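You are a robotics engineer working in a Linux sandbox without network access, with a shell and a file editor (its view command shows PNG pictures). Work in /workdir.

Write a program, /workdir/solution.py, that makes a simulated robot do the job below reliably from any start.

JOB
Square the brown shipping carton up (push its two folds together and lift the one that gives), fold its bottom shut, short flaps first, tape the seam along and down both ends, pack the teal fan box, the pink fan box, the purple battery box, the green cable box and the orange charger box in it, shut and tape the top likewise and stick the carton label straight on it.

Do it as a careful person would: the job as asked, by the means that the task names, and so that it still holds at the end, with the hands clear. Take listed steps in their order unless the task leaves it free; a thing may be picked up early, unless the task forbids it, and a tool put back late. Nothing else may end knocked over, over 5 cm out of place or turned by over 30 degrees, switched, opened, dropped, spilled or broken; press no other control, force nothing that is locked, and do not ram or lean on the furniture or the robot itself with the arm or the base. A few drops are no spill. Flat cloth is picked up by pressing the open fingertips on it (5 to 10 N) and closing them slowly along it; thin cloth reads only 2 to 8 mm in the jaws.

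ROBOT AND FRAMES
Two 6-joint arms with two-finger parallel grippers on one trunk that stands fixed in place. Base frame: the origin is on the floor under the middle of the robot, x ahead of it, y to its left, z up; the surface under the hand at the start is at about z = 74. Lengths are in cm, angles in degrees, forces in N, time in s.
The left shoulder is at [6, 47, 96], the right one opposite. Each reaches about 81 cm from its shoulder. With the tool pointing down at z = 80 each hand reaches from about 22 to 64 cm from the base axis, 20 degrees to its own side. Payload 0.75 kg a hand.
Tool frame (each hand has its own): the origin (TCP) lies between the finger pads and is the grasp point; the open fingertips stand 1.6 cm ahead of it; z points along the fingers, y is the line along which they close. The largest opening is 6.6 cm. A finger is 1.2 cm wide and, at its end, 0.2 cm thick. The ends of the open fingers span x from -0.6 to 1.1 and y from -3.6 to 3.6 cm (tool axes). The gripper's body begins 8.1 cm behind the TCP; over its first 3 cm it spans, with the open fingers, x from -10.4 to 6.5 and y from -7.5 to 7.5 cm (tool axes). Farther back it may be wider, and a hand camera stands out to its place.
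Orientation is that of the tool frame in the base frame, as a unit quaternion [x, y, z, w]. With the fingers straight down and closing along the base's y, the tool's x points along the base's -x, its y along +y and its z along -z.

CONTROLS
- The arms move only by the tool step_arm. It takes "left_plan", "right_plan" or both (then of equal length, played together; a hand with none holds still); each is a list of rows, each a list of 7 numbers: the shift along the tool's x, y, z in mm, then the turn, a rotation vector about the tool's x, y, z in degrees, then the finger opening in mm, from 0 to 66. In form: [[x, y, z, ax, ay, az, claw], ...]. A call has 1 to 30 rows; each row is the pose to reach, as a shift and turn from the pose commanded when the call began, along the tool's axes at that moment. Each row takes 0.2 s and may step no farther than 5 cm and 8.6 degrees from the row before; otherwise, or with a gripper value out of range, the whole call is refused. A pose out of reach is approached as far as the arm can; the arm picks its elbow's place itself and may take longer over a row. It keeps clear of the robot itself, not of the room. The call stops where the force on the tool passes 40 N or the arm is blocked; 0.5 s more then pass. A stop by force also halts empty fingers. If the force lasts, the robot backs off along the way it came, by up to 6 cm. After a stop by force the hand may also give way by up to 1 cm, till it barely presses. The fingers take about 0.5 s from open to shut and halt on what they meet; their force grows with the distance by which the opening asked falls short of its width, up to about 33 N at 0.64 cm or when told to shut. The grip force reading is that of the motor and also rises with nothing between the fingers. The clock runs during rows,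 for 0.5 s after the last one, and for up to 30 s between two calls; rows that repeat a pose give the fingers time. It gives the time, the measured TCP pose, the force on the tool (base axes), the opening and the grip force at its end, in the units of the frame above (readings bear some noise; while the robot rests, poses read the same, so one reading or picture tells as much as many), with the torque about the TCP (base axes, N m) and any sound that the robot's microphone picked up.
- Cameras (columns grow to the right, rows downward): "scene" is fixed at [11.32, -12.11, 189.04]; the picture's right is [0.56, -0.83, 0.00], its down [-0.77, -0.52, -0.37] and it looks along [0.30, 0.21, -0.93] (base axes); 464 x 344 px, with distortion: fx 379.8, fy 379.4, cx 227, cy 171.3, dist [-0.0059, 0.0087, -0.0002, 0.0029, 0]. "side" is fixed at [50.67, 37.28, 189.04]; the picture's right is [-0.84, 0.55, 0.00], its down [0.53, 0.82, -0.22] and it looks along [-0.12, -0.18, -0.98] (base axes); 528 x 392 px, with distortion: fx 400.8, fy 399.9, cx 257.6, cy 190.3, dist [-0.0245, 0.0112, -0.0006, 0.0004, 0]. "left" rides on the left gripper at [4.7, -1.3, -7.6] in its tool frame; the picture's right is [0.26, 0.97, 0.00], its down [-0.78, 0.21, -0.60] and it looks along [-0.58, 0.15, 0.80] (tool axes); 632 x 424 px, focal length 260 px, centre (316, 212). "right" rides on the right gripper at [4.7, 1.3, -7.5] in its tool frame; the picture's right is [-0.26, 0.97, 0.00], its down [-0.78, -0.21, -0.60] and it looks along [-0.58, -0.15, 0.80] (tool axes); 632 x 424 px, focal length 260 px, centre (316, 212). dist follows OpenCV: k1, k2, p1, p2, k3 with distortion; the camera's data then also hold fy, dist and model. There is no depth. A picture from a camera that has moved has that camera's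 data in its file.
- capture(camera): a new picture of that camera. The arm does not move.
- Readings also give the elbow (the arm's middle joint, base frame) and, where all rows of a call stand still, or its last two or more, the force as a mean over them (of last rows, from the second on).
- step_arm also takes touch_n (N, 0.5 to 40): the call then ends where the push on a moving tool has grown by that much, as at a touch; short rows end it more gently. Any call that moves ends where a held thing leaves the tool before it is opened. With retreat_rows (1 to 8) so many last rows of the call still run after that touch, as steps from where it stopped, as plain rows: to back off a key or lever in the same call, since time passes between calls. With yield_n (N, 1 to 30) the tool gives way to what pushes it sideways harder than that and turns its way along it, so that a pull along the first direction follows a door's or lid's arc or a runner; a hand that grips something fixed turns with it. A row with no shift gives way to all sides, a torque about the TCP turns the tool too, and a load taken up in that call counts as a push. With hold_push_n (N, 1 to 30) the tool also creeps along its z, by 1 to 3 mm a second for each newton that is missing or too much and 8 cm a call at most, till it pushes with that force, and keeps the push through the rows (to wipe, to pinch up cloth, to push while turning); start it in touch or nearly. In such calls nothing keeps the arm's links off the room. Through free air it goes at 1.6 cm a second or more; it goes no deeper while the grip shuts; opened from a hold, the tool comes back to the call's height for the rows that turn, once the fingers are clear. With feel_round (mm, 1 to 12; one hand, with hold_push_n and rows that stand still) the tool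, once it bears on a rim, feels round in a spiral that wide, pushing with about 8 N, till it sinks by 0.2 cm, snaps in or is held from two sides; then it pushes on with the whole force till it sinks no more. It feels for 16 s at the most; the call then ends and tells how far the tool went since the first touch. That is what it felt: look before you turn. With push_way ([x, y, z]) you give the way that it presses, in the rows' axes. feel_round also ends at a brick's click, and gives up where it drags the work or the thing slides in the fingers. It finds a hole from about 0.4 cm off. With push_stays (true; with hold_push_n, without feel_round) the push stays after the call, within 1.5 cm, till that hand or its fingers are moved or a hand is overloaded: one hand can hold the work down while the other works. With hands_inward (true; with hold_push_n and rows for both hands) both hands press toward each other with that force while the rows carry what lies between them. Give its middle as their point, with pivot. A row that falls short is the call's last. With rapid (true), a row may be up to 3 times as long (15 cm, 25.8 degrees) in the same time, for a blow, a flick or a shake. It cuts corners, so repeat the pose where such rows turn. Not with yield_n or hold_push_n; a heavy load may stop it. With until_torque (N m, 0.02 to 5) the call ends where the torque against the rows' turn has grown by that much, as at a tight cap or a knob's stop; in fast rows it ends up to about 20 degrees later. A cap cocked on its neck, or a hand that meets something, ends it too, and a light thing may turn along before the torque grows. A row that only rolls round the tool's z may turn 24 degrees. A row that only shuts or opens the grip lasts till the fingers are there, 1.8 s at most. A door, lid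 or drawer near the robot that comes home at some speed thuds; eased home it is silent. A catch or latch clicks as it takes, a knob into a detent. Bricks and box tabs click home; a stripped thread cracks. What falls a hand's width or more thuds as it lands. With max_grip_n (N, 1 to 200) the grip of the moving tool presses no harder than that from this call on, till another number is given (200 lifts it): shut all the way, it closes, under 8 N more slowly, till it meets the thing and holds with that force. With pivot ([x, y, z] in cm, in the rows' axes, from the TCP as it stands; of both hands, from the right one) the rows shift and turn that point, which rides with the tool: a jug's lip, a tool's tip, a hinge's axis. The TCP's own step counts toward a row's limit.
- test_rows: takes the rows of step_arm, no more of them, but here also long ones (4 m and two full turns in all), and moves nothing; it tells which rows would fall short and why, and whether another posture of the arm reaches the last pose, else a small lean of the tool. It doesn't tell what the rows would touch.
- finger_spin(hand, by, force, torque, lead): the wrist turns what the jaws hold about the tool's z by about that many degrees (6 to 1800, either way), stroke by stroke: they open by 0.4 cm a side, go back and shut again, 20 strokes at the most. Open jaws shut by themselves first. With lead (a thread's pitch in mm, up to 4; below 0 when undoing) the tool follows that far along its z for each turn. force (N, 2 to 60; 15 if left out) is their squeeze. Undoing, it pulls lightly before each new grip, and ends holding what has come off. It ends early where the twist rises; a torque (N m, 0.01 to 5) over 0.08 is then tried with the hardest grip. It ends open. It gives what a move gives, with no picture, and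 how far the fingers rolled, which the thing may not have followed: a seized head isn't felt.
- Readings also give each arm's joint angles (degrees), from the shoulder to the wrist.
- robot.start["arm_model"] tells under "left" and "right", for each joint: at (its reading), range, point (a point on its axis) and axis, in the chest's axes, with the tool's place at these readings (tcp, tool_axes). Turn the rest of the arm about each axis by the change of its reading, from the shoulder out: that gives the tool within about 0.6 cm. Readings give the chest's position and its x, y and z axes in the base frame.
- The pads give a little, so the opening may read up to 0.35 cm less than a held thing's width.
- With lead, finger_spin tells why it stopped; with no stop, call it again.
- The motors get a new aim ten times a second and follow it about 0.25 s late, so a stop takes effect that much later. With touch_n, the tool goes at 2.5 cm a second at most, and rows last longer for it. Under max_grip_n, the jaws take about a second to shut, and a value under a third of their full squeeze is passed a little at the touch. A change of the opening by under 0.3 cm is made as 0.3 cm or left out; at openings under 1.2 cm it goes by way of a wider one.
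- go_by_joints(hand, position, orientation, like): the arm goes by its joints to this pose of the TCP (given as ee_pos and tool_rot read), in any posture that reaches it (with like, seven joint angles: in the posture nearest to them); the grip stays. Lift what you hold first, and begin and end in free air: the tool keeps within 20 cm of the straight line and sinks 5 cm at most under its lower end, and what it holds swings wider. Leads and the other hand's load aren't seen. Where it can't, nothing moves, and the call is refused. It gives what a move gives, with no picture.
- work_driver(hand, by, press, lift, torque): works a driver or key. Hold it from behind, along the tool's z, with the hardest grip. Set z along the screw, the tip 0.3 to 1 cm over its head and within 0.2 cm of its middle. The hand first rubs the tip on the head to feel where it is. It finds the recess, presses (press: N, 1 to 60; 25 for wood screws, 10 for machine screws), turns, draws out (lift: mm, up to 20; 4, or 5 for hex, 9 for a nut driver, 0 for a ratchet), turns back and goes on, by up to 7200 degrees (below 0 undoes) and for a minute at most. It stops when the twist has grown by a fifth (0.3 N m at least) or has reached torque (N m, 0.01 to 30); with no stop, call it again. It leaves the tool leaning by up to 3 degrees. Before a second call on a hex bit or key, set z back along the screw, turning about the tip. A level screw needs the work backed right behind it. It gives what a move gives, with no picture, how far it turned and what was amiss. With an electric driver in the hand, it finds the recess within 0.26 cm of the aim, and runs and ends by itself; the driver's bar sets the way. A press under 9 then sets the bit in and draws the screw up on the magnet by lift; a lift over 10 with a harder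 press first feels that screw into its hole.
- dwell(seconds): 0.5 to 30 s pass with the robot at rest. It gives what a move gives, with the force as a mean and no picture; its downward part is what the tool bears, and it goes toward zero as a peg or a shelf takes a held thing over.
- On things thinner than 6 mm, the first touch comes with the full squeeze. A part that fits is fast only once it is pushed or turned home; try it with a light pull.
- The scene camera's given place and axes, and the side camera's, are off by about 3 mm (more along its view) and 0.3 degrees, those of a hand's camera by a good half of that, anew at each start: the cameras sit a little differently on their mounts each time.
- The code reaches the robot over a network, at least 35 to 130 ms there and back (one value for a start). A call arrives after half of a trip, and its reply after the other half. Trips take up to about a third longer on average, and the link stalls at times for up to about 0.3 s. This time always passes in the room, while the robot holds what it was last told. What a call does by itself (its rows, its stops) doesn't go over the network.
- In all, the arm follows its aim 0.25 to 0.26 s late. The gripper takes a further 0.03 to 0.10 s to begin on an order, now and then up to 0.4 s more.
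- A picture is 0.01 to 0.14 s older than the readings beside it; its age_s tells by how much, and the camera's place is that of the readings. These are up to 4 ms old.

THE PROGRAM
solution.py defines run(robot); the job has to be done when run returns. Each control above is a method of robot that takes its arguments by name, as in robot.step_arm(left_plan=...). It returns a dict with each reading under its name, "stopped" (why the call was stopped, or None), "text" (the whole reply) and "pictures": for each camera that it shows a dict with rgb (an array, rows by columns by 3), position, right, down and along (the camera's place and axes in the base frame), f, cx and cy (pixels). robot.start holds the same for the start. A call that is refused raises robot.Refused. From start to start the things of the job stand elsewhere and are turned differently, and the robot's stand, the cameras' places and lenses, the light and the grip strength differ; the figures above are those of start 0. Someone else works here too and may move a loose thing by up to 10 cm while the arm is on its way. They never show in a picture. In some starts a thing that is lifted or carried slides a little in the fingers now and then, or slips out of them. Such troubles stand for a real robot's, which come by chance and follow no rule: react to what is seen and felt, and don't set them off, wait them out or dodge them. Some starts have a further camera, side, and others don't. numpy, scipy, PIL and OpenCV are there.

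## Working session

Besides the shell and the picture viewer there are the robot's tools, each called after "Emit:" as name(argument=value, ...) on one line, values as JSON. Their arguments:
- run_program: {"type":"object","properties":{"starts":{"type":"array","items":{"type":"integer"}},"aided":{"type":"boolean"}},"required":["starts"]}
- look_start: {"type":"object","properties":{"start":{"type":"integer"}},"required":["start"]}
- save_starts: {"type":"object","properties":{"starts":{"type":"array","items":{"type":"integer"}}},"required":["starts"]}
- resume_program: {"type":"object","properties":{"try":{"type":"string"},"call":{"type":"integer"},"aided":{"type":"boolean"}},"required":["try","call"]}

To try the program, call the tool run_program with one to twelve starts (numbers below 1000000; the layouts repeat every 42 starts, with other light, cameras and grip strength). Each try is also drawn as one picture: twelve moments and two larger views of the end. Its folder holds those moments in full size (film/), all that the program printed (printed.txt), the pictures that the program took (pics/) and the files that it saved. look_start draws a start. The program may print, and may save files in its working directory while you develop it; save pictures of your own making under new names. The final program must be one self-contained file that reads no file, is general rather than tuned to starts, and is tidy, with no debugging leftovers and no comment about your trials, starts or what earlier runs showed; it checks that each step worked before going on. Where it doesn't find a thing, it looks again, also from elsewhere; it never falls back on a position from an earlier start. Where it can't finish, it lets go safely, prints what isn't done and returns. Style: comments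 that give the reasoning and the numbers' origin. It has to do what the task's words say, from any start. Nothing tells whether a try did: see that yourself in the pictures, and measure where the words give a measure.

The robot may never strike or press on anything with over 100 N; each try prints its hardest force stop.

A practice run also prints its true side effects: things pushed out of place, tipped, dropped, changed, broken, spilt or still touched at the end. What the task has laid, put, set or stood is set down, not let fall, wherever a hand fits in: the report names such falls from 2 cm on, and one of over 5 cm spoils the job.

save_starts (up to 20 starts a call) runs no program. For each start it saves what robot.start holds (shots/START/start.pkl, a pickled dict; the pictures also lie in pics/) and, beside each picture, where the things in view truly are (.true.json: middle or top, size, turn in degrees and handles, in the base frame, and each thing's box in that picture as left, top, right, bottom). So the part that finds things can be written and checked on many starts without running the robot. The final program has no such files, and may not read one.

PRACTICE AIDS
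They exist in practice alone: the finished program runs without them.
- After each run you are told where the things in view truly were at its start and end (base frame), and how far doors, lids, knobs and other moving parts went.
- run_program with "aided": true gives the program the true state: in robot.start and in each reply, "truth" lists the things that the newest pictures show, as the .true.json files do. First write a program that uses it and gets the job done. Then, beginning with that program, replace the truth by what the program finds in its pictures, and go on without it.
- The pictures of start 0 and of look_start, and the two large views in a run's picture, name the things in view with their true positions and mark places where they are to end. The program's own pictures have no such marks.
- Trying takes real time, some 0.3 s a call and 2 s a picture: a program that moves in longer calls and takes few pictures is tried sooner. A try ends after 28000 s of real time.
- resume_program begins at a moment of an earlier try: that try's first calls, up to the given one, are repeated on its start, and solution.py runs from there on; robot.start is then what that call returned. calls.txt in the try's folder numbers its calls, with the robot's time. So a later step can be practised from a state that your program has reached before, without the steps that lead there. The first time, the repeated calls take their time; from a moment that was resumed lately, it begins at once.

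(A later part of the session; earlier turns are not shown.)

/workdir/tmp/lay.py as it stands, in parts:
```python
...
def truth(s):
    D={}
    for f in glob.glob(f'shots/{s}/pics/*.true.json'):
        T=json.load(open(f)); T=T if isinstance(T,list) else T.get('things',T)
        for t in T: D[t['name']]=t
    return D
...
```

```bash
cd /workdir; cat exp.py; cat dry.py; cat hand.py; cat last.sh crop.sh; cat tmp/lay.py
```

```text
from lib import *
def gun_pose(roller,phi,head=90,ug=-8.5):
    """tool pose for the in-line gun: roller centre, handle elevation phi, nose heading head"""
    f=rot(Z,head)@X; c,s=np.cos(np.radians(phi)),np.sin(np.radians(phi))
    u=f*c-Z*s; v=f*s+Z*c
    return np.array(roller,float)-(14.1-ug)*u+3.2*v, frame(u,y=v)
def take_gun(b,g=None):
    b.move(right=[([28,-26,106],DOWN,66),([31,-30,92],DOWN,66)])
    if g is None: b.shot('side'); g=b.thing('gun')
    G=rot(Z,g['yaw']); c=np.array(g['centre']); c[2]=0
    R=G@DOWN
    p=c+G@vec(-8.5,-1.8,76.9)
    b.move(right=(p+vec(0,0,8),R,56))
    b.move(right=(p,R,56),step=1.2)
    b.grip('right',0)
    L=23.5
    def arc(a): return p+G@vec(L-L*np.cos(np.radians(a)),0,L*np.sin(np.radians(a)))
    b.play({'right':[(arc(a),R,0) for a in np.linspace(0,50,11)[1:]]+[(arc(50),G@rot(Y,-t)@DOWN,0) for t in np.linspace(0,40,9)[1:]]})
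    b.shot('side','right',name='inline'); b.show('gun')
    b.move(right=(arc(50)+vec(0,0,10),R),turn=5)
    b.shot('side','right',name='up'); b.show('gun')
def clamp_pose(h,mid,yaw,phi,half,beta=40):
    """open fingertips on an end wall, half cm from the point mid"""
    s=SIDE[h]; C=rot(Z,yaw)
    R=C@rot(Y,phi)@frame([0,s*np.cos(np.radians(beta)),-np.sin(np.radians(beta))],x=vec(0,s,1))
    return mid-C@Y*s*half-1.6*R[:,2]-0.8*R[:,0],R
def tumble(b,centre,yaw,grip,to,yaw2,rise,phi0=-40,name='tu'):
    """quarter turn, near side up. grip: clamp point relative to the centre (carton axes)"""
    C=rot(Z,yaw); mid=centre+C@grip
    up={h:clamp_pose(h,mid+vec(0,0,8),yaw,phi0,18) for h in SIDE}
    swing(b,**{h:(ik(h,*up[h])[0],66) for h in SIDE})
    b.move(**{h:(*clamp_pose(h,mid,yaw,phi0,16),66) for h in SIDE},step=2)
    b.move(**{h:(*clamp_pose(h,mid,yaw,phi0,12.9),66) for h in SIDE},step=0.8)
    def at(c,yw,a,f=7,half=12.8):
        m=c+rot(Z,yw)@rot(Y,a)@grip
        return {h:(*loaded(h,*clamp_pose(h,m,yw,phi0+a,half),rot(Z,yw)@Y*SIDE[h]*f,ik(h,*clamp_pose(h,m,yw,phi0+a,half))[0]),66) for h in SIDE}
    b.move(**at(centre,yaw,0,10,11.8),step=0.5,hold=1)
    tip={h:b.pose(h)[0]+b.pose(h)[1]@vec(0.8,0,1.6) for h in SIDE}
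    half=(tip['left']-tip['right'])@C@Y/2; centre=centre+C@Y*(((tip['left']+tip['right'])/2-mid)@C@Y); print('half',half,centre)
    at0=at; at=lambda c,yw,a,f=10,d=0: at0(c,yw,a,f,half+d)
    b.shot('scene','side',name=name+'0'); b.flaps()
    b.move(**at(centre+vec(0,0,3),yaw,0),step=0.7); b.shot('scene','side',name=name+'1'); b.flaps()
    b.move(**at(vec(to[0],to[1],centre[2]+3),yaw2,0),step=1); b.shot('scene'); b.flaps()
    for a0 in (0,30,60):
        way=[at(vec(to[0],to[1],74+rise(a)+2),yaw2,a) for a in np.linspace(a0,a0+30,7)[1:]]
        b.move(**{h:[w[h] for w in way] for h in SIDE},step=1.5,turn=5)
        b.shot('scene','side',name=name+f'_{a0}'); b.flaps()
    b.move(**at(to-vec(0,0,0.2),yaw2,90),step=0.5,hold=1)
    b.move(**at(to,yaw2,90,0,0.7),step=0.5)
    b.move(**at(to,yaw2,90,0,5),step=1.5)
    b.shot('scene','side',name=name+'3'); b.flaps()

def flap_pose(h,centre,yaw,pitch,skew=0,back=0,tilt=25,up=4.5,deep=2.5):
    """tool pinching the end flap that faces the robot while the tube lies (pitch 0); pitch 90: it stands"""
    s=-SIDE[h]; C=rot(Z,yaw)@rot(Y,pitch); S=rot(X,skew)
    p=centre+C@(vec(-14+deep,s*12.3,0)+S@vec(0,0,up))
    R=C@S@frame(rot(Y,tilt)@X,y=Y)
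    return p-back*R[:,2],R
def low(pitch):
    a=np.radians(pitch); return 14.05*np.sin(a)+9.1*np.cos(a)

TIP=1.8
def on_flap(hinge,n,th,r,gap=0.45):
    a=np.radians(th); return hinge+r*(np.sin(a)*n+np.cos(a)*Z)+gap*(-np.cos(a)*n+np.sin(a)*Z)
def tip_pose(tip,R): return tip-TIP*R[:,2],R
def lean(toward,deg,R=DOWN):
    """tool down, its fingers leaning by deg toward the horizontal direction"""
    return rot(np.cross(-Z,toward),deg)@R
def straddle(h,c,yaw,roll,deep=4.5,up=0.0,d=0.0,el=45,side=1):
    """fingers round the side edge of a long flap (side 1: far, -1: near); c: middle of the rim; the tips stand deep cm inside the end wall"""
    s=SIDE[h]; C=rot(Z,yaw); S=rot(Y,-side*roll)
    R=C@S@lean(Y*s,90-el,rot(Z,90*s)@DOWN)
    tip=c+C@(X*side*9.1+S@vec(-side*d,-s*(12.5-deep),up))
    return tip-1.7*R[:,2],R
def stand(b,centre,yaw,sk,to):
    P=lambda c,yw,pit,**k:{h:flap_pose(h,c,yw,pit,**k) for h in SIDE}
    pre=P(centre+vec(0,0,6),yaw,0,skew=sk,back=9)
    swing(b,**{h:(ik(h,*pre[h])[0],55) for h in SIDE})
    b.move(**P(centre,yaw,0,skew=sk,back=7),step=2)
    b.move(**P(centre,yaw,0,skew=sk),step=1)
    b.move(**{h:(None,None,0) for h in SIDE},hold=3)
    b.move(**P(centre+Z*2,yaw,0),step=0.6,turn=3)
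    way=[P(vec(np.interp(a,[0,25,90],[36.5,36.5,to[0]]),to[1],74+low(a)+1.5),0,a) for a in np.linspace(0,90,19)]
    b.move(**{h:[w[h] for w in way] for h in SIDE},step=2,turn=5)
    b.move(**P(vec(*to,88),0,90),step=0.5,hold=1)
    b.move(**{h:(None,None,40) for h in SIDE},hold=2)
    b.move(**{h:(b.cmd[h][0]+vec(-1,0,5),lean(-X,10)) for h in SIDE},step=1.5)
def rim(b):
    b.shot('side'); t=b.thing('shipping carton'); yaw=t['yaw']+90
    return vec(*t['centre'][:2],93.1)+rot(Z,yaw)@X*9.15+rot(Z,yaw)@Y*0.3,yaw
def jaw_on(h,c,yaw,side,outer,roll,claw=66,deep=4.5,el=45):
    """open hand whose outer fingertip stands at outer=(inward, up) from the long flap's hinge"""
    s=SIDE[h]; C=rot(Z,yaw); S=rot(Y,-side*roll)
    R=C@S@lean(Y*s,90-el,rot(Z,90*s)@DOWN)
    tip=c+C@(vec(side*(8.8-outer[0]),-s*(12.15-deep),outer[1])+S@vec(-side*claw/20,0,0))
    return tip-1.7*R[:,2],R,claw
def prefold(b,c,yaw,to=115):
    C=rot(Z,yaw); n={h:C@Y*SIDE[h] for h in SIDE}; H={h:c-n[h]*12.15-Z*0.4 for h in SIDE}
    R=lambda h,a:lean(n[h],40-max(0,a-70)*0.6,C@rot(Z,90*SIDE[h])@DOWN)
    b.move(**{h:(*tip_pose(H[h]-n[h]*3+Z*13,R(h,0)),0) for h in SIDE})
    b.move(**{h:[tip_pose(H[h]-n[h]*3+Z*7,R(h,0))]+[tip_pose(on_flap(H[h],n[h],a,6.5),R(h,a)) for a in np.linspace(0,to,12)] for h in SIDE},step=1.5)
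    b.move(**{h:tip_pose(H[h]+n[h]*4+Z*8,R(h,0)) for h in SIDE})
def is_dry(b): return 'Dry' in str(type(b.r))
def shut_long(b,c,yaw,peek=lambda n:None):
    C=rot(Z,yaw); near=c-C@X*9.0; far=c+C@X*9.0
    S=lambda roll,claw,**k:(*straddle('right',c,yaw,roll,side=-1,el=45,**{'deep':5.0,**k}),claw)
    RL=lean(-C@Y,45,C@rot(Z,-90)@DOWN)
    L=lambda up:(*tip_pose(c+C@vec(2,12.5-5,up),RL),0)
    b.move(left=[L(8),L(5)],right=[S(0,0,deep=-3,up=9,d=6),S(0,60,deep=-3,up=7),S(0,60,up=4)])
    want={'left':L(-1.3),'right':S(0,60,up=-1.2)}
    b.move(left=L(-3),right=S(0,60,up=-2.6),step=1.2); peek('a')
    b.move(right=(None,None,0),hold=3); peek('b')
    b.move(right=[S(r,0,up=-2.6+r/25,d=r/55*0.5) for r in range(5,56,5)]); peek('c')
    N=lambda a:tip_pose(on_flap(near+C@Y*5,C@X,a,6),RL)
    b.move(left=[L(8),N(30),N(55)]); peek('d')
    b.move(right=S(55,60,up=0,d=-2.8),step=0.8,hold=1); peek('d')
    p,R=b.cmd['right']; b.move(right=(p-R[:,2]*13,R),step=1.5); peek('e')
    b.move(left=[N(a) for a in (65,80,95)]+[(N(90)[0]-Z*3,RL)],step=1); peek('f')
    RF=lean(C@Y,45,C@rot(Z,90)@DOWN)
    F=lambda a:(*tip_pose(on_flap(far-C@Y*6,-C@X,a,7),RF),0)
    b.move(right=[(F(-20)[0]+vec(-4,-10,8),RF,0),(F(-20)[0]+vec(0,-10,2),RF),F(-20)])
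    b.move(right=[F(a) for a in range(-10,111,10)],step=1.2); peek('g')
    b.move(left=[N(a) for a in (70,40,10)],right=[F(a) for a in (70,40,10)]); peek('h')
def fork(h,c,yaw,side,d,up,psi,claw=66,deep=4.0,el=45):
    """open hand, inner fingertip d inside the long flap's hinge line and up above the rim; psi lifts the outer finger"""
    s=SIDE[h]; C=rot(Z,yaw)
    R=C@lean(Y*s,90-el,rot(Z,90*s)@DOWN)
    out=C@X*side; k=np.sign(R[:,1]@out)
    for sg in (1,-1):
        Q=R@rot(Z,sg*psi)
        if k*Q[2,1]>=-1e-9: break
    tip=c+C@vec(side*(9.0-d),-s*(12.5-deep),up)
    return tip+k*Q[:,1]*claw/20-1.7*Q[:,2],Q,claw
def press(b,h,pose,f,at=None):
    """command for standing at pose while pushing down with f"""
    p,R=pose[:2]
    return (*loaded(h,p,R,-Z*f,b.q(h),p+R[:,2]*1.7 if at is None else at),*pose[2:])
def overfold(b,c,yaw,to=172,r=6.5):
    C=rot(Z,yaw); n={h:C@Y*SIDE[h] for h in SIDE}; H={h:c-n[h]*12.7-Z*0.4 for h in SIDE}
    R=lambda h,a:lean(n[h],np.interp(a,[60,140],[30,0]),C@rot(Z,-90*SIDE[h])@DOWN)
    P=lambda h,a:tip_pose(on_flap(H[h],n[h],a,r,0.9),R(h,a))
    b.move(**{h:(*tip_pose(H[h]-n[h]*3+Z*13,R(h,0)),0) for h in SIDE})
    b.move(**{h:[tip_pose(H[h]-n[h]*3+Z*7,R(h,0))]+[P(h,a) for a in np.linspace(0,to,17)] for h in SIDE},step=1.5,hold=1)
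    b.shot('side',name='of'); b.flaps()
    b.move(**{h:[P(h,a) for a in (to-20,125,100)]+[tip_pose(H[h]+n[h]*4+Z*12,R(h,0))] for h in SIDE})
def long_both(b,c,yaw,peek):
    C=rot(Z,yaw); sd={'left':-1,'right':1}
    R={h:lean(C@Y*SIDE[h],45,C@rot(Z,90*SIDE[h])@DOWN) for h in SIDE}
    def P(h,a,y=0,r=6):
        return tip_pose(on_flap(c+C@vec(sd[h]*9.15,-SIDE[h]*y,0),-sd[h]*C@X,a,r,0.9),R[h])
    b.move(**{h:[P(h,-12,8,13),P(h,-20,1,7.5)] for h in SIDE}); peek('l0')
    b.move(**{h:[P(h,a,np.interp(a,[30,80],[1,6])) for a in range(-10,91,10)]+[press(b,h,P(h,95,6),4)] for h in SIDE},step=1.2); peek('l1')
def shut_long2(b,c,yaw,peek,refind=None):
    C=rot(Z,yaw)
    RL=lean(-C@Y,60,C@rot(Z,-90)@DOWN)
    L=lambda up:(*tip_pose(c+C@vec(1.5,12.7-4.5,up),RL),0)
    F=lambda d,up,psi,claw=66,deep=4.2:fork('right',c,yaw,-1,d,up,psi,claw,deep,el=30)
    b.move(left=[L(9),L(9),L(6)],right=[(F(4.5,12,0,deep=-4)[0],None,0),F(4.5,8,0,deep=-3),F(4.5,5,0,deep=2)])
    b.move(left=press(b,'left',L(-2),10),right=press(b,'right',F(4.5,-1.5,0),9),step=1.2,hold=1); peek('b')
    roll=lambda aa:[press(b,'right',F(np.interp(a,[0,30,85],[4.5,5,7.5]),-1.5,a),9) for a in aa]
    b.move(right=roll((15,30,45)),turn=5); peek('c')
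    b.move(right=roll((60,75,85)),turn=5); peek('d')
    b.move(right=[press(b,'right',F(7.5,-1.5,85,k),9) for k in (58,50,44)],turn=5,hold=1); peek('e')
    if refind: c,yaw=refind(); C=rot(Z,yaw)
    R={h:lean(C@Y*SIDE[h],45,C@rot(Z,90*SIDE[h])@DOWN) for h in SIDE}
    def P(h,sd,a,y=5,r=6): return (*tip_pose(on_flap(c+C@vec(sd*9.15,-SIDE[h]*y,0),-sd*C@X,a,r,0.9),R[h]),0)
    b.move(left=[L(4),P('left',1,30,16,9),P('left',1,-20,16,7.5),P('left',1,-20,5,7.5)]); peek('f')
    b.move(left=[P('left',1,a) for a in range(-10,91,10)]+[press(b,'left',P('left',1,95),8)],step=1.2); peek('g')
    p,Q=b.pose('right'); b.move(right=[(p+Z*1.5,Q,66),(p+Z*1.5-Q[:,2]*9,Q,66)],step=1.5); peek('h')
    b.move(right=[P('right',-1,0,18,7),P('right',-1,0,5,7)]); peek('i')
    b.move(right=[P('right',-1,a) for a in range(10,91,10)]+[press(b,'right',P('right',-1,95),5)],step=1.2); peek('j')
def aim(az,el,roll=0):
    """tool pointing to azimuth az, el below level; roll 0: small camera under it, fingers close level"""
    z=rot(Z,az)@rot(Y,el)@X
    return frame(z,y=rot(Z,az)@-Y*-1)@rot(Z,roll)
def prong(R,k,tip,claw):
    """pose whose fingertip on the side k of the tool's y stands at tip"""
    return tip-k*R[:,1]*claw/20-1.7*R[:,2],R,claw
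def shut_long3(b,c,yaw,peek,refind=None):
    C=rot(Z,yaw); at=lambda x,y,z:c+C@vec(x,y,z)
    A=lambda up:(*tip_pose(at(4,-12.7+4.5,up),aim(yaw+90,30)),0)
    I=lambda d,up,psi,claw=66,deep=4.2:prong(aim(yaw-90,30,-psi),1,at(d-9,12.5-deep,up),claw)
    b.move(right=[A(9),A(9),A(6)],left=[(I(4.5,12,0,deep=-4)[0],None,0),I(4.5,8,0,deep=-3),I(4.5,5,0,deep=2)])
    b.move(right=press(b,'right',A(-2),9),left=press(b,'left',I(4.5,-1.5,0),8),step=1.2,hold=1); peek('b')
    b.move(left=[press(b,'left',I(np.interp(a,[0,30,85],[4.5,5,8]),-1.5,a),8) for a in (15,30,45,60,75,85)],turn=5); peek('c')
    b.move(left=[press(b,'left',I(8,-1.5,85,k),8) for k in (58,50,42)],turn=5,hold=1); peek('d')
    e=(b.pose('left')[0]-b.cmd['left'][0])[2]-0.7
    J=lambda d,psi,claw,ex=0:press(b,'left',I(d,-1.5+e-ex,psi,claw),8)
    b.move(left=[J(8,85,42),J(9,70,42),J(10,50,46),J(10.8,30,54)],turn=5,step=0.6); peek('e')
    b.move(left=[J(11.5,10,60),J(11.5,0,60,1.5)],turn=5,step=0.6,hold=1); peek('f')
    N=lambda w:tip_pose(at(5.3-9.15,-7,w),aim(yaw+45,62))
    b.move(right=[A(3),tip_pose(at(1,-9,4),aim(yaw+90,62)),N(4),press(b,'right',N(-0.5),14)],step=1.5,hold=1); peek('g')
    p,Q=b.pose('left'); b.move(left=[(p+Z*2,Q,66),(p+Z*3-Q[:,2]*8,Q,66)],step=1.5)
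    if refind: c,yaw=refind(); C=rot(Z,yaw)
    def P(a,y,r=6.7,az=-90): return prong(aim(yaw+az,48),1,on_flap(at(9.15,y,0),-C@X,a,r,0.9),66)
    b.move(left=[P(30,18,9),P(-20,17,7),P(-20,4,7)]); peek('h')
    b.move(left=[P(a,4,np.interp(a,[50,90],[7,6])) for a in range(-10,91,10)]+[press(b,'left',P(100,4,5.8),10)],step=1.2); peek('i')
    p,Q=b.pose('right'); b.move(right=[(p+Z*2,Q),(p+Z*5-Q[:,2]*9,Q,66)],step=1.5); peek('j')
def gun_push(b,roller,phi,F,head=90,h='right'):
    p,R=gun_pose(roller,phi,head)
    return (*loaded(h,p,R,np.array(F,float),b.q(h),np.array(roller,float)),0)
def roller_of(b,h='right',ug=-8.5):
    p,R=b.pose(h); return p+(14.1-ug)*R[:,2]-3.2*R[:,1]
def true_gun(b):
    g=b.thing('gun')
    if not g: return None
    c=np.array(g['centre']); d=c-np.array(g['handles'][0])
    hd=np.degrees(np.arctan2(d[1],d[0])); hd=g['yaw']
    f=rot(Z,hd)@X
    phi=-np.degrees(np.arctan2(d[2],d@f))+10.95
    cs,sn=np.cos(np.radians(phi)),np.sin(np.radians(phi))
    return c+14.1*(f*cs-Z*sn)-5*(f*sn+Z*cs),phi,hd
def gun_note(b):
    t=true_gun(b); pc,Rc=b.cmd['right']; R=b.pose('right')[1]
    print('  roller cmd',pc+22.6*Rc[:,2]-3.2*Rc[:,1],'read',roller_of(b),f'{np.degrees(np.arcsin(-R[2,2])):.0f}','true',t and (t[0],round(float(t[1]),1),t[2]))
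def put_gun(b,g):
    G=rot(Z,g['yaw']); c=np.array(g['centre']); c[2]=0
    R=G@DOWN; p=c+G@vec(-8.5,-1.8,76.9); L=23.5
    arc=lambda a:p+G@vec(L-L*np.cos(np.radians(a)),0,L*np.sin(np.radians(a)))
    b.move(right=[(vec(33,-30,112),DOWN),(arc(50)+Z*9,R),(arc(50)+Z*2,G@rot(Y,-40)@DOWN)],turn=6)
    b.play({'right':[(arc(50),G@rot(Y,-t)@DOWN,0) for t in np.linspace(40,0,9)]+[(arc(a),R,0) for a in np.linspace(50,0,11)[1:]]+[(p-Z*0.6,R,0)]*2})
    b.grip('right',56)
    b.move(right=(p+Z*12,R))
def wall_pose(h,c,yaw,n,t,z,out=0,el=62,claw=0):
    """shut fingers on the wall whose normal (carton axes) is n; t along the wall"""
    N=rot(Z,yaw)@n; half=abs(n[0])*9.35+abs(n[1])*12.9
    tip=vec(c[0],c[1],z)+N*(half+out)+np.cross(Z,N)*t
    return tip,N
def turn90(b,c,yaw,n,t,z,to,by=90):
    """n: normal of the left hand's wall"""
    def pose(h,cc,yw,out,up=0,f=0):
        tip,N=wall_pose(h,cc,yw,-SIDE[h]*n,t,z+up,out)
        R=aim(np.degrees(np.arctan2(-N[1],-N[0])),62)
        # keep the hand's roll near its natural one
        R=lean(-N,28,rot(Z,90*SIDE[h])@DOWN)
        p,R=tip_pose(tip,R)
        if f: p,R=loaded(h,p,R,unit(vec(cc[0],cc[1],z)-tip)*f,b.q(h),tip)
        return p,R,0
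    b.move(**{h:[pose(h,c,yaw,3,12),pose(h,c,yaw,2.5)] for h in SIDE},step=2.5)
    b.move(**{h:[pose(h,c,yaw,0,0,5)]+[pose(h,c+(to-c)*a/by,yaw+a,0,0,5) for a in np.linspace(0,by,13)[1:]] for h in SIDE},step=1.3)
    b.move(**{h:[pose(h,to,yaw+by,2.5),pose(h,to,yaw+by,3,12)] for h in SIDE},step=2.5)
def flip(b,c,yaw,to,peek):
    def pose(h,cc,yw,z,th,out=0,f=0):
        C=rot(Z,yw); N=-SIDE[h]*C@Y
        R=C@rot(Y,-th)@aim(90*SIDE[h],35*np.cos(np.radians(th)),180)
        tip=vec(cc[0],cc[1],z)+N*(12.9+out); p=tip-1.7*R[:,2]
        if f: p,R=loaded(h,p,R,-N*f,like[h],tip); like[h]=nearest_ik(h,p,R,like[h])
        return p,R,66
    swing(b,**{h:(ik(h,*pose(h,c,yaw,101,0,6)[:2])[0],66) for h in SIDE})
    b.move(**{h:[pose(h,c,yaw,86.3,0,3)] for h in SIDE},step=2.5)
    like={h:b.q(h) for h in SIDE}
    b.move(**{h:pose(h,c,yaw,86.3,0,-0.5,10) for h in SIDE},step=0.8,hold=1); peek('f0')
    b.move(**{h:pose(h,c,yaw,92,0,-0.5,10) for h in SIDE},step=1.2); peek('f1')
    for a0 in (0,60,120):
        b.move(**{h:[pose(h,c+(to-c)*a/180,yaw*(1-a/180),92,a,-0.5,10) for a in np.linspace(a0,a0+60,11)[1:]] for h in SIDE},step=2,turn=7); peek(f'f{a0+60}')
    b.move(**{h:pose(h,to,0,80,180,-0.5,10) for h in SIDE},step=1.2,hold=1); peek('f2')
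    b.move(**{h:pose(h,to,0,80.5,180,3) for h in SIDE},step=1.2)
    b.move(**{h:pose(h,to,0,98,180,8) for h in SIDE}); peek('f3')
def carton(b):
    b.shot('side'); T={t['name'].replace('brown shipping carton','').strip():t for t in b.truth}
    t=T.get('inside'); return vec(*t['centre'][:2],0),t['yaw']+90
def turn(b,c,yaw,corner,z,to,by,f=6):
    """corner: azimuth of the left hand's corner in the carton's axes"""
    K=vec(9.33,12.88,0)*np.sign(rot(Z,corner)@X); bis=unit(np.sign(K))
    like={h:b.q(h) for h in SIDE}
    def pose(h,cc,yw,out,up=0,f=0):
        C=rot(Z,yw); N=-SIDE[h]*C@bis
        tip=vec(cc[0],cc[1],z+up)-SIDE[h]*C@K+N*(out-3.3)
        R=aim(np.degrees(np.arctan2(-N[1],-N[0])),68)
        p=tip-1.7*R[:,2]
        if f: p,R=loaded(h,p,R,unit(vec(cc[0],cc[1],z)-tip)*f,like[h],tip)
        return p,R,66
    b.move(**{h:[pose(h,c,yaw,1.5,6.5),pose(h,c,yaw,1.8)] for h in SIDE},step=2.5)
    b.move(**{h:[pose(h,c,yaw,0,0,f)]+[pose(h,c+(to-c)*a/by,yaw+a,0,0,f) for a in np.linspace(0,by,13)[1:]] for h in SIDE},step=1.3)
    b.move(**{h:[pose(h,to,yaw+by,1.5),pose(h,to,yaw+by,1.2,6.5)] for h in SIDE},step=2.5)
def carton(b):
    b.shot('side'); T={t['name'].replace('brown shipping carton','').strip():t for t in b.truth}
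    if 'inside' not in T: b.shot('scene'); T={t['name'].replace('brown shipping carton','').strip():t for t in b.truth}
    t=T['inside']; return vec(*t['top'][:2],0),t['yaw']+90
def stroke(b,c,az,half,top,to,az2,f=7):
    """az: the azimuth of the left hand's wall"""
    like={h:b.q(h) for h in SIDE}
    def pose(h,cc,a,out,up=0,f=0):
        N=-SIDE[h]*rot(Z,a)@X
        tip=vec(cc[0],cc[1],top-3+up)+N*(half+out)
        R=aim(np.degrees(np.arctan2(-N[1],-N[0])),58)
        p=tip-1.7*R[:,2]
        if f: p,R=loaded(h,p,R,-N*f,like[h],tip)
        return p,R,66
    b.move(**{h:[pose(h,c,90+(az-90)*0.6,2,6.5),pose(h,c,az,3,4.5),pose(h,c,az,3)] for h in SIDE},step=2.5)
    b.move(**{h:[pose(h,c,az,0,0,f)]+[pose(h,c+(to-c)*k,az+(az2-az)*k,0,0,f) for k in np.linspace(0,1,13)[1:]] for h in SIDE},step=1.3)
    b.move(**{h:[pose(h,to,az2,1.5),pose(h,to,az2,2,4),pose(h,to,90+(az2-90)*0.6,1,6.5)] for h in SIDE},step=2.5)
def lay_over(b,c,yaw,to,peek):
    g=vec(-5,0,0.6)
    def pose(h,cc,yw,z,th,out=0,f=0):
        C=rot(Z,yw); N=-SIDE[h]*C@Y
        R=C@rot(X,-SIDE[h]*6)@rot(Y,th+10)@aim(90*SIDE[h],0)
        tip=vec(cc[0],cc[1],z)+C@rot(Y,th)@g+N*(12.9+out); p=tip-1.6*R[:,2]
        if f: p,R=loaded(h,p,R,-N*f,like[h],tip)
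        return p,R,66
    swing(b,**{h:(ik(h,*pose(h,c,yaw,96,0,4)[:2])[0],66) for h in SIDE})
    b.move(**{h:[pose(h,c,yaw,87.4,0,3)] for h in SIDE},step=2.5)
    like={h:b.q(h) for h in SIDE}
    b.move(**{h:pose(h,c,yaw,87.6,0,-0.3,10) for h in SIDE},step=0.8,hold=1); peek('f0')
    b.move(**{h:pose(h,c,yaw,91,0,-0.3,10) for h in SIDE},step=1.2); peek('f1')
    zc=lambda a:74+14.05*np.cos(np.radians(a))+9.35*np.sin(np.radians(a))+3
    b.move(**{h:[pose(h,c+(to-c)*min(1,a/40),yaw*(1-a/90),zc(a),a,-0.3,10) for a in np.linspace(0,90,16)[1:]] for h in SIDE},step=2,turn=7); peek('f2')
    b.move(**{h:pose(h,to,0,82.3,90,-0.3,10) for h in SIDE},step=1,hold=1); peek('f3')
    b.move(**{h:pose(h,to,0,83,90,3) for h in SIDE},step=1.2)
    b.move(**{h:pose(h,to,0,98,90,6) for h in SIDE}); peek('f4')
"""kinematic dry run: python dry.py RUN [entry]  - follows the rows perfectly, tells what is out of reach"""
import sys,pickle,runpy,io,contextlib,os,glob
from lib import *
class Dry:
    class Refused(Exception): pass
    def __init__(s,last,truth=()):
        s.st=dict(last); s.st['truth']=list(truth); s.start=s.st; s.n=0; s.t=0
        s.P={h:(np.array(last[h+'_ee_pos']),Rot.from_quat(last[h+'_tool_rot']).as_matrix()) for h in SIDE}
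        s.q={h:np.delete(last[h+'_joint angles'],2) for h in SIDE}
    def out(s):
        d={k:v for k,v in s.st.items() if k in KNOWN}; d['stopped']=None
        for h in SIDE:
            d[h+'_ee_pos']=list(s.P[h][0]); d[h+'_tool_rot']=list(Rot.from_matrix(s.P[h][1]).as_quat()); d[h+'_joint angles']=list(np.insert(s.q[h],2,0)); d[h+'_ft_force']=[0,0,0]
        s.n+=1; return d
    def step_arm(s,**k):
        for h in SIDE:
            if h+'_plan' not in k: continue
            p0,R0=s.P[h]; bad=[]; prev=(p0,R0)
            for i,r in enumerate(k[h+'_plan']):
                P=(p0+R0@np.array(r[:3])/10,R0@Rot.from_rotvec(np.radians(r[3:6])).as_matrix())
                if not rows_ok(prev,P,5,8.6): bad.append(f'{i}:step')
                prev=P; q=nearest_ik(h,*P,s.q[h])
                if q is None: bad.append(f'{i}:reach')
                else:
                    if margin(q)<1: bad.append(f'{i}:lim{q.round()}')
                    elif np.abs(q-s.q[h]).max()>30: bad.append(f'{i}:jump{q.round()}')
                    s.q[h]=q
                s.P[h]=P
            if bad: print('call',s.n+1,h,bad[:2],len(bad),s.P[h][0],file=sys.stderr)
        s.t+=0.5+0.2*len(k.get('left_plan',k.get('right_plan')))
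        return s.out()
    def dwell(s,seconds): return s.out()
    def capture(s,camera):
        s.n+=1; return {'pictures':{camera:{'rgb':np.zeros((2,2,3),np.uint8)}},'truth':s.st['truth']}
if __name__=='__main__':
    d=glob.glob(f'runs/{sys.argv[1]}*')[0]; L=[]
    with open(d+'/log.pkl','rb') as f:
        try:
            while True: L.append(pickle.load(f))
        except EOFError: pass
    last=L[-1]['last'] if len(sys.argv)<3 else [l for l in L if l['n']<=int(sys.argv[2])][-1]['last']
    truth=[]
    for f in sorted(glob.glob(d+'/*_*.pkl'),key=os.path.getmtime): truth=pickle.load(open(f,'rb'))['truth']+truth
    os.makedirs('tmp/dry',exist_ok=True); os.chdir('tmp/dry')
    r=Dry(last,truth)
    with contextlib.redirect_stdout(io.StringIO()): runpy.run_path('../../solution.py')['run'](r)
    print('dry ok',r.n,'calls',round(r.t),'s; last call of',d,open('../../'+d+'/calls.txt').read().split('\n')[-2])
from lib import *
def box(x,y,z,n=4): return np.array([[a,b,c] for a in np.linspace(*x,n) for b in np.linspace(*y,n) for c in np.linspace(*z,n)])
def parts(h,op=0):
    f=[]
    for s in (1,-1):
        for z,x0,x1,t in ((1.8,-0.5,0.9,0.2),(0,-0.9,1.3,0.8),(-2,-1.5,1.8,1.6),(-4,-2.1,2.3,2.4),(-6,-2.5,2.9,2.5),(-8,-1.8,1.8,2.5)):
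            f+=[[x,s*(op/2+y),z] for x in (x0,x1) for y in (0,t)]
    cy=1.3*SIDE[h]
    return {'finger':np.array(f),'rail':box((-1.8,1.8),(-7.5,7.5),(-10.6,-8.1),6),'cam':box((4.2,6.5),(cy-1,cy+1),(-9.6,-7.4)),
      'big':box((-10.4,-5.5),(-2.6,2.6),(-13.5,-9.5)),'motor':box((-2.3,2.3),(-2.5,2.5),(-20,-10.6))}
#!/bin/bash
# usage: last.sh cols name1 name2 ...  -> prints log, makes tmp/m1.png
cd /workdir; d=${D:-$(ls -d runs/* | tail -1)}; echo $d
c=$1; shift
if [ -n "$c" ]; then python3 -c "
import sys; sys.path.insert(0,'tmp')
from mont import mont
mont([f'$d/{s}.png' for s in sys.argv[1:]],'tmp/m1.png',$c,scale=${S:-1})
" "$@"; fi
n=$(wc -l < $d/printed.txt)
cut -c1-${W:-220} $d/printed.txt | head -${N:-100}
#!/bin/bash
# crop.sh cols x0 y0 x1 y1 scale names...
cd /workdir; d=${D:-$(ls -d runs/* | tail -1)}
python3 - "$d" "$@" <<'P'
import sys
from PIL import Image,ImageDraw
d=sys.argv[1]; c,x0,y0,x1,y1=map(int,sys.argv[2:7]); s=float(sys.argv[7]); N=sys.argv[8:]
w,h=int((x1-x0)*s),int((y1-y0)*s)
W=Image.new('RGB',(c*w,-(-len(N)//c)*h))
for i,n in enumerate(N):
    a=Image.open(f'{d}/{n}.png').crop((x0,y0,x1,y1)).resize((w,h),Image.BICUBIC); ImageDraw.Draw(a).text((2,2),n,fill=(255,255,0)); W.paste(a,(i%c*w,i//c*h))
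W.save('tmp/m1.png')
P
import sys; sys.path.insert(0,'/workdir')
from lib import *
import cv2,glob
def truth(s):
    D={}
    for f in glob.glob(f'shots/{s}/pics/*.true.json'):
        T=json.load(open(f)); T=T if isinstance(T,list) else T.get('things',T)
        for t in T: D[t['name']]=t
    return D
if __name__=='__main__':
    out=[]; k=2.0
    for s in range(42):
        D=truth(s); im=np.full((int(62*k),int(130*k),3),255,np.uint8)
        P=lambda p:(int((65-p[1])*k),int((76-p[0])*k))
        def rect(c,yaw,a,bb,col):
            G=rot(Z,yaw); pts=[P(vec(c[0],c[1],0)+G@vec(i*a/2,j*bb/2,0)) for i,j in((1,1),(1,-1),(-1,-1),(-1,1))]
            cv2.polylines(im,[np.array(pts)],True,col,1)
        for n,t in D.items():
            if 'gun' in n: rect(t['centre'],t['yaw'],30.7,12.5,(255,0,0))
            elif 'label' in n: rect(t['centre'],t['yaw'],*t['size'][:2],(0,0,255))
            elif n.endswith('box'): rect(t['centre'],t['yaw'],*t['size'][:2],(0,150,150))
            elif n=='brown shipping carton': rect(vec(*t['centre'])+rot(Z,t['yaw'])@vec(9,0,0),t['yaw'],43,28,(160,100,0))
        rect((31,-15),0,18.6,25.7,(0,200,0)); cv2.putText(im,str(s),(2,12),0,0.4,(0,0,0)); im[0]=0; im[:,0]=0
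        out.append(im)
    Image.fromarray(np.vstack([np.hstack(out[i:i+6]) for i in range(0,42,6)])).save('tmp/m1.png')
    print(truth(5).keys()); print(truth(5)['carton label'])
```

```bash
cd /workdir; for r in 050 055 056 057 058 059 060; do echo "=== $r"; cat runs/${r}_start13/solution.py; done; ls runs/060_start13
```

```text
=== 050
import sys
sys.path.insert(0,'/workdir')
from exp import *
def run(robot):
    b=Bot(robot); b.quiet=False
    def peek(n,cams=('scene',)):
        b.shot(*cams,name=n); gun_note(b)
    x=31.3
    G=lambda y,z,phi,fy=0,fz=0:gun_push(b,vec(x,y,z),phi,[0,fy,fz])
    b.move(right=G(-2,93.5,45,0,-8),step=0.8,hold=1); peek('a')
    b.move(right=G(-7,93.5,45,-4,-8),step=1); peek('b')
    b.move(right=G(-13,93.5,40,-4,-8),step=1); peek('c')
    b.move(right=G(-15,93.5,35,-4,-6),step=1); peek('d')
    b.move(right=G(-17,93.5,30,-4,-3),step=1); peek('e')
    b.move(right=G(-17,91,30,0,-3),step=1); peek('f')
    b.move(right=G(-15,91,30,6,-3),step=1); peek('g')
    b.move(right=G(-15,86,30,6,-3),step=1); peek('h')
    b.move(right=G(-15,86,48,6,-3),step=1.5,turn=4); peek('i')
    b.move(right=G(-15.5,86,65,6,-3),step=1.5,turn=4); peek('j')
    b.move(right=G(-17,85,65,0,-3),step=1.5,turn=4); peek('k')
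    b.move(right=G(-23,85,65),step=1.5,turn=4); peek('l',('side','scene','right')); b.flaps()
=== 055
import sys
sys.path.insert(0,'/workdir')
from exp import *
def run(robot):
    b=Bot(robot); b.quiet=False
    def peek(n,cams=('scene','side')):
        b.shot(*cams,name=n); b.flaps()
    p,R=b.pose('left'); b.move(left=(p+vec(0,8,8),R),right=[gun_pose(vec(31,-30,92),65)])
    put_gun(b,{'yaw':11,'centre':[39.1,-28.4,76.9]}); peek('g'); b.show('gun')
    c,yaw=(vec(32,-0.7,0),-2)
    to=vec(34,5,0)
    turn(b,c,yaw,54,90,to,80-yaw); peek('t1')
    c,yaw=(to,80) if is_dry(b) else carton(b); print(c,yaw)
    turn(b,c,yaw,-54,90,to,180-yaw); peek('t2')
    c,yaw=(to,180) if is_dry(b) else carton(b); print(c,yaw)
    yaw=(yaw+90)%180-90
    flip(b,c,yaw,vec(32,6,0),peek)
=== 056
import sys
sys.path.insert(0,'/workdir')
from exp import *
def run(robot):
    b=Bot(robot); b.quiet=False
    def peek(n,cams=('scene','side')):
        b.shot(*cams,name=n); b.flaps()
    to=vec(34,4,0)
    c,yaw=(vec(31.2,-0.4,0),-1)
    b.move(right=(vec(31,-25,102),DOWN))
    stroke(b,c,90+yaw,12.9,93.3,to,135)
    c,yaw=(to,45) if is_dry(b) else carton(b); print(c,yaw)
    stroke(b,c,yaw,9.35,93.3,to,135)
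    c,yaw=(to,135) if is_dry(b) else carton(b); print(c,yaw)
    stroke(b,c,yaw%180-90,12.9,93.3,to,90)
    c,yaw=(to,180) if is_dry(b) else carton(b); print(c,yaw); b.flaps()
    yaw=(yaw+90)%180-90
    flip(b,c,yaw,vec(32,6,0),peek)
=== 057
import sys
sys.path.insert(0,'/workdir')
from exp import *
def run(robot):
    b=Bot(robot); b.quiet=True
    def z(tag):
        c,yaw=carton(b); t=b.thing('shipping carton') or b.thing('back wall')
        print(tag,t['centre'],c,yaw,[b.pose(h)[0] for h in SIDE],[b.force(h) for h in SIDE]); return c
    def pose(h,c,zz,el,out,f=0,claw=66):
        N=-SIDE[h]*Y; R=aim(90*SIDE[h],el,180)
        tip=vec(c[0],c[1],zz)+N*(12.9+out); p=tip-1.7*R[:,2]
        if f: p,R=loaded(h,p,R,-N*f,b.q(h),tip)
        return p,R,claw
    c=vec(30.5,3.7,0)
    b.move(**{h:pose(h,c,86.5,35,0) for h in SIDE})
    b.move(**{h:pose(h,c,86.5,35,0) for h in SIDE},hold=6,hold_push_n=12,hands_inward=True,sync=True); z('inward')
    b.move(**{h:(b.cmd[h][0]+Z*4,) for h in SIDE},step=0.8,hold_push_n=12,hands_inward=True,sync=True); z('lift')
    b.dwell(2); z('later')
    for el,f,claw in ((35,20,66),(10,10,66),(10,10,0),(60,10,66)):
        b.move(**{h:pose(h,c,88,el,3,0,claw) for h in SIDE},step=1,hold=2); c=z('free')
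        b.move(**{h:pose(h,c,87,el,-0.5,f,claw) for h in SIDE},step=1,hold=1)
        b.move(**{h:pose(h,c,91,el,-0.5,f,claw) for h in SIDE},step=1); z(f'el {el} f {f} claw {claw}')
        b.dwell(2); z('later')
        b.move(**{h:pose(h,c,87,el,-0.5,f,claw) for h in SIDE},step=1)
=== 058
import sys
sys.path.insert(0,'/workdir')
from exp import *
def run(robot):
    b=Bot(robot); b.quiet=True
    def z(tag=None):
        c,yaw=carton(b); t=b.thing('inside')
        if tag: print(tag,round(t['top'][2]-92.6,1),c[:2],yaw,[round(b.force(h)[1]) for h in SIDE])
        return c
    def pose(h,c,zz,el,out,f=0,claw=66,roll=180):
        N=-SIDE[h]*Y; R=aim(90*SIDE[h],el,roll)
        tip=vec(c[0],c[1],zz)+N*(12.9+out); p=tip-1.7*R[:,2]
        if f: p,R=loaded(h,p,R,-N*f,b.q(h),tip)
        return p,R,claw
    c=vec(30.5,3.7,0)
    for roll,tests in ((180,((18,8,66),(26,8,66),(35,4,66),(35,8,0))),(0,((10,8,66),(20,8,66),(30,8,66),(45,8,66),(45,8,0)))):
        if roll==0: swing(b,**{h:(ik(h,*pose(h,c,92,20,4,0,66,0)[:2])[0],66) for h in SIDE})
        for el,f,claw in tests:
            b.move(**{h:pose(h,c,88,el,3,0,claw,roll) for h in SIDE},step=1.5,hold=1); c=z()
            b.move(**{h:pose(h,c,87,el,-0.3,f,claw,roll) for h in SIDE},step=1,hold=1)
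            b.move(**{h:pose(h,c,91,el,-0.3,f,claw,roll) for h in SIDE},step=1,hold=3); z(f'roll {roll} el {el} f {f} claw {claw}')
            b.move(**{h:pose(h,c,87,el,-0.3,f,claw,roll) for h in SIDE},step=1.5)
        b.move(**{h:pose(h,c,92,20,4,0,66,roll) for h in SIDE},step=1.5)
=== 059
import sys
sys.path.insert(0,'/workdir')
from exp import *
def run(robot):
    b=Bot(robot); b.quiet=False
    def peek(n,cams=('scene','side')):
        b.shot(*cams,name=n); b.flaps()
    lay_over(b,vec(30.5,3.7,0),0,vec(38,5,0),peek)
    t=b.thing('shipping carton')
    c=vec(*t['centre'][:2],83.3) if not is_dry(b) else vec(38,5,83.3)
    yaw=(t['yaw']+180)%180-90 if not is_dry(b) else 0
    print(t)
    stand(b,c,yaw,0,(33,7)); peek('s')
=== 060
import sys
sys.path.insert(0,'/workdir')
from exp import *
def run(robot):
    b=Bot(robot); b.quiet=False
    def peek(n,cams=('scene','side')):
        b.shot(*cams,name=n); b.flaps()
    lay_over(b,vec(30.5,3.7,0),0,vec(38,2,0),peek)
    t=b.thing('shipping carton')
    c=vec(*t['centre'][:2],83.3) if not is_dry(b) else vec(38,2,83.3)
    yaw=(t['yaw']+180)%180-90 if not is_dry(b) else 0
    print(t)
    stand(b,c,yaw,0,(32,1)); peek('s')
calls.txt
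f0_scene.pkl
f0_scene.png
f0_side.pkl
f0_side.png
f1_scene.pkl
f1_scene.png
f1_side.pkl
f1_side.png
f2_scene.pkl
f2_scene.png
f2_side.pkl
f2_side.png
f3_scene.pkl
f3_scene.png
f3_side.pkl
f3_side.png
f4_scene.pkl
f4_scene.png
f4_side.pkl
f4_side.png
film
film.png
log.pkl
pics
printed.txt
s_scene.pkl
s_scene.png
s_side.pkl
s_side.png
solution.py
```

View /workdir/start0/pics/000_side.png

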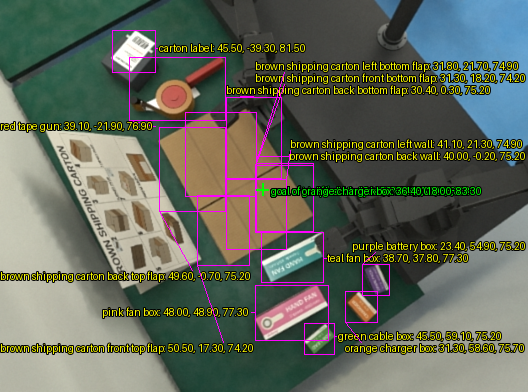

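View /workdir/runs/060_start13/film.png

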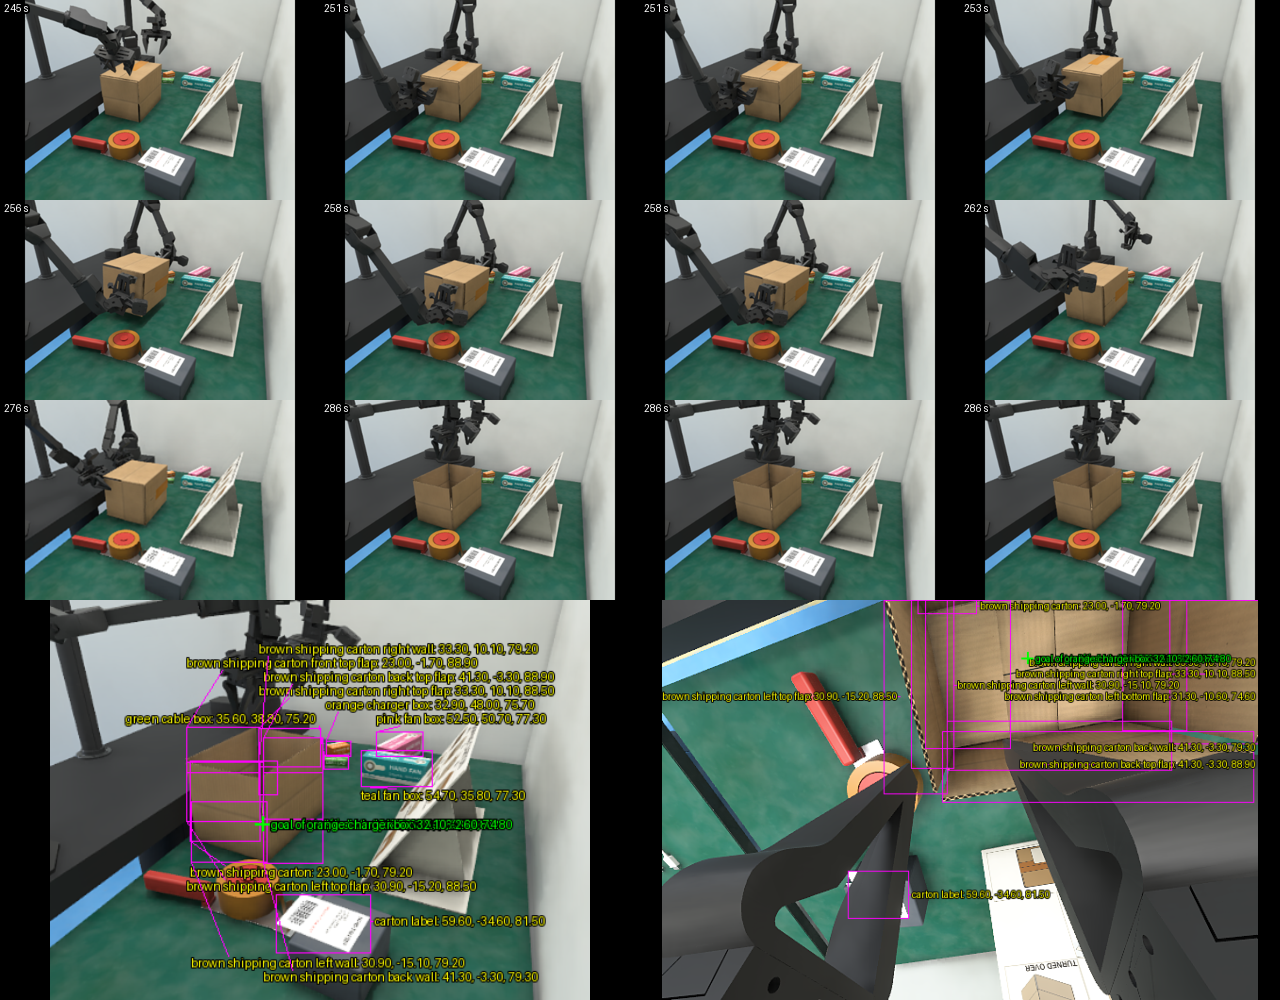

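```bash
cd /workdir; python3 - <<'P'
import sys; sys.path.insert(0,'tmp')
from lay import truth
for n,t in truth(0).items(): print({k:v for k,v in t.items() if k not in('box',)})
P
python3 tmp/lay.py >/dev/null; ls shots/0 shots/0/pics; cat tmp/cls.py tmp/mont.py
```

```text
{'name': 'brown shipping carton', 'centre': [40.9, 17.8, 74.2], 'size': [25.0, 10.1, 0.4], 'yaw': -93.0, 'tilt': 0, 'foot_top_z': [74.0, 74.3]}
{'name': 'teal fan box', 'centre': [38.7, 37.8, 77.3], 'size': [18.4, 5.9, 6.6], 'yaw': -7.0, 'tilt': 0, 'foot_top_z': [74.0, 80.6]}
{'name': 'brown shipping carton inside', 'top': [36.4, 18.0, 83.3], 'size': [23.8, 16.8], 'yaw': -93.0}
{'name': 'pink fan box', 'centre': [48.0, 48.9, 77.3], 'size': [18.4, 5.9, 6.6], 'yaw': 175.0, 'tilt': 0, 'foot_top_z': [74.0, 80.6]}
{'name': 'purple battery box', 'centre': [23.4, 54.9, 75.2], 'size': [7.2, 4.0, 2.4], 'yaw': -101.0, 'tilt': 0, 'foot_top_z': [74.0, 76.4]}
{'name': 'green cable box', 'centre': [45.5, 59.1, 75.2], 'size': [7.2, 4.0, 2.4], 'yaw': 5.0, 'tilt': 0, 'foot_top_z': [74.0, 76.4]}
{'name': 'orange charger box', 'centre': [31.3, 58.6, 75.7], 'size': [7.0, 4.2, 3.4], 'yaw': -82.0, 'tilt': 0, 'foot_top_z': [74.0, 77.4]}
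{'name': 'carton label', 'centre': [45.5, -39.3, 81.5], 'size': [7.6, 11.4, 0.0], 'yaw': -68.0, 'tilt': 0, 'foot_top_z': [81.4, 81.6]}
{'name': 'brown shipping carton back bottom flap', 'centre': [30.4, 0.3, 75.2], 'handles': [[26.5, -3.6, 75.2]], 'moves': 'turns', 'axis': [-0.05, -1.0, 0.0], 'pivot': [34.9, 0.0, 75.2], 'now': 0.0, 'shut_open': [90.0, 0.0]}
{'name': 'brown shipping carton back wall', 'centre': [40.0, -0.2, 75.2], 'moves': 'turns', 'axis': [-1.0, 0.05, 0.0], 'pivot': [39.4, -12.7, 75.0], 'now': 178.0, 'shut_open': [90.0, 0.0]}
{'name': 'brown shipping carton front bottom flap', 'centre': [31.3, 18.2, 74.2], 'handles': [[27.7, 22.5, 74.2]], 'moves': 'turns', 'axis': [0.05, 1.0, 0.0], 'pivot': [35.8, 18.0, 74.2], 'now': 0.0, 'shut_open': [90.0, 0.0]}
{'name': 'brown shipping carton left bottom flap', 'centre': [31.8, 21.7, 74.9], 'handles': [[28.0, 19.0, 75.0]], 'moves': 'turns', 'axis': [-0.05, -1.0, 0.03], 'pivot': [36.4, 21.5, 74.9], 'now': 0.0, 'shut_open': [90.0, 0.0]}
{'name': 'brown shipping carton back top flap', 'centre': [49.6, -0.7, 75.2], 'handles': [[53.4, -0.9, 75.2]], 'moves': 'turns', 'axis': [0.05, 1.0, 0.0], 'pivot': [45.1, -0.5, 75.2], 'now': 0.0, 'shut_open': [90.0, 0.0]}
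{'name': 'brown shipping carton left wall', 'centre': [41.1, 21.3, 74.9], 'moves': 'turns', 'axis': [-1.0, 0.05, 0.0], 'pivot': [40.6, 12.3, 75.0], 'now': 2.0, 'shut_open': [90.0, 0.0]}
{'name': 'brown shipping carton front top flap', 'centre': [50.5, 17.3, 74.2], 'handles': [[54.2, 17.1, 74.2]], 'moves': 'turns', 'axis': [-0.05, -1.0, 0.0], 'pivot': [46.0, 17.5, 74.2], 'now': 0.0, 'shut_open': [90.0, 0.0]}
{'name': 'red tape gun', 'centre': [39.1, -21.9, 76.9], 'size': [30.7, 12.5, 5.8], 'yaw': 2.0, 'tilt': 0, 'foot_top_z': [74.0, 79.8], 'handles': [[29.8, -24.0, 76.9]]}
shots/0:
pics
start.pkl

shots/0/pics:
000_left.json
000_left.png
000_left.true.json
000_right.json
000_right.png
000_right.true.json
000_scene.json
000_scene.png
000_scene.true.json
000_side.json
000_side.png
000_side.true.json
import sys; sys.path.insert(0,'/workdir')
from lib import *
import cv2
def classes(rgb):
    im=cv2.GaussianBlur(rgb.astype(np.float32),(0,0),0.6)
    H,S,V=cv2.split(cv2.cvtColor(im,cv2.COLOR_RGB2HSV))
    green=(H>135)&(H<175)&(S>0.3)&(V>30)
    h0,v0=(np.median(H[green]),np.median(V[green])) if green.sum()>500 else (156,85)
    col=(S>0.22)&(S*V>14)
    band=lambda a,b:col&((H-a)%360<(b-a)%360)
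    out={'table':band(h0-22,h0+12),'teal':band(h0+12,205),'green':band(65,h0-22),'purple':band(245,305),'pink':band(305,352),'red':band(352,13),'brown':band(13,55)}
    out['orange']=band(13,34)&(S>0.62)
    out['white']=~col&(V>1.6*v0)
    return out
PAL={'table':(0,70,30),'teal':(0,220,220),'green':(100,255,0),'purple':(140,0,220),'pink':(255,120,200),'red':(255,0,0),'brown':(150,110,60),'orange':(255,150,0),'white':(255,255,255)}
def paint(rgb):
    o=np.zeros_like(rgb)
    for k,m in classes(rgb).items(): o[m]=PAL[k]
    return o
if __name__=='__main__':
    out=[]
    for s,c in ((6,'side'),(28,'side'),(36,'side'),(39,'side'),(3,'left'),(9,'left'),(36,'left'),(30,'scene')):
        im=pickle.load(open(f'shots/{s}/start.pkl','rb'))['pictures'][c]['rgb']
        out+=[cv2.resize(a,(470,330),interpolation=cv2.INTER_AREA) for a in (im,paint(im))]
    Image.fromarray(np.vstack([np.hstack(out[i:i+4]) for i in range(0,16,4)])).save('tmp/m1.png')
import sys
from PIL import Image, ImageDraw
def mont(files,out,cols,labels=None,scale=1):
    ims=[Image.open(f).convert('RGB') for f in files]
    if scale!=1: ims=[i.resize((int(i.width*scale),int(i.height*scale)),Image.LANCZOS) for i in ims]
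    w=max(i.width for i in ims);h=max(i.height for i in ims)
    rows=(len(ims)+cols-1)//cols
    M=Image.new('RGB',(w*cols,h*rows))
    d=ImageDraw.Draw(M)
    for k,i in enumerate(ims):
        M.paste(i,((k%cols)*w,(k//cols)*h))
        d.text(((k%cols)*w+3,(k//cols)*h+3),str(labels[k] if labels else files[k].split('/')[-1]),fill=(255,255,0))
    M.save(out)
if __name__=='__main__':
    mont(sys.argv[3:],sys.argv[1],int(sys.argv[2]))
```

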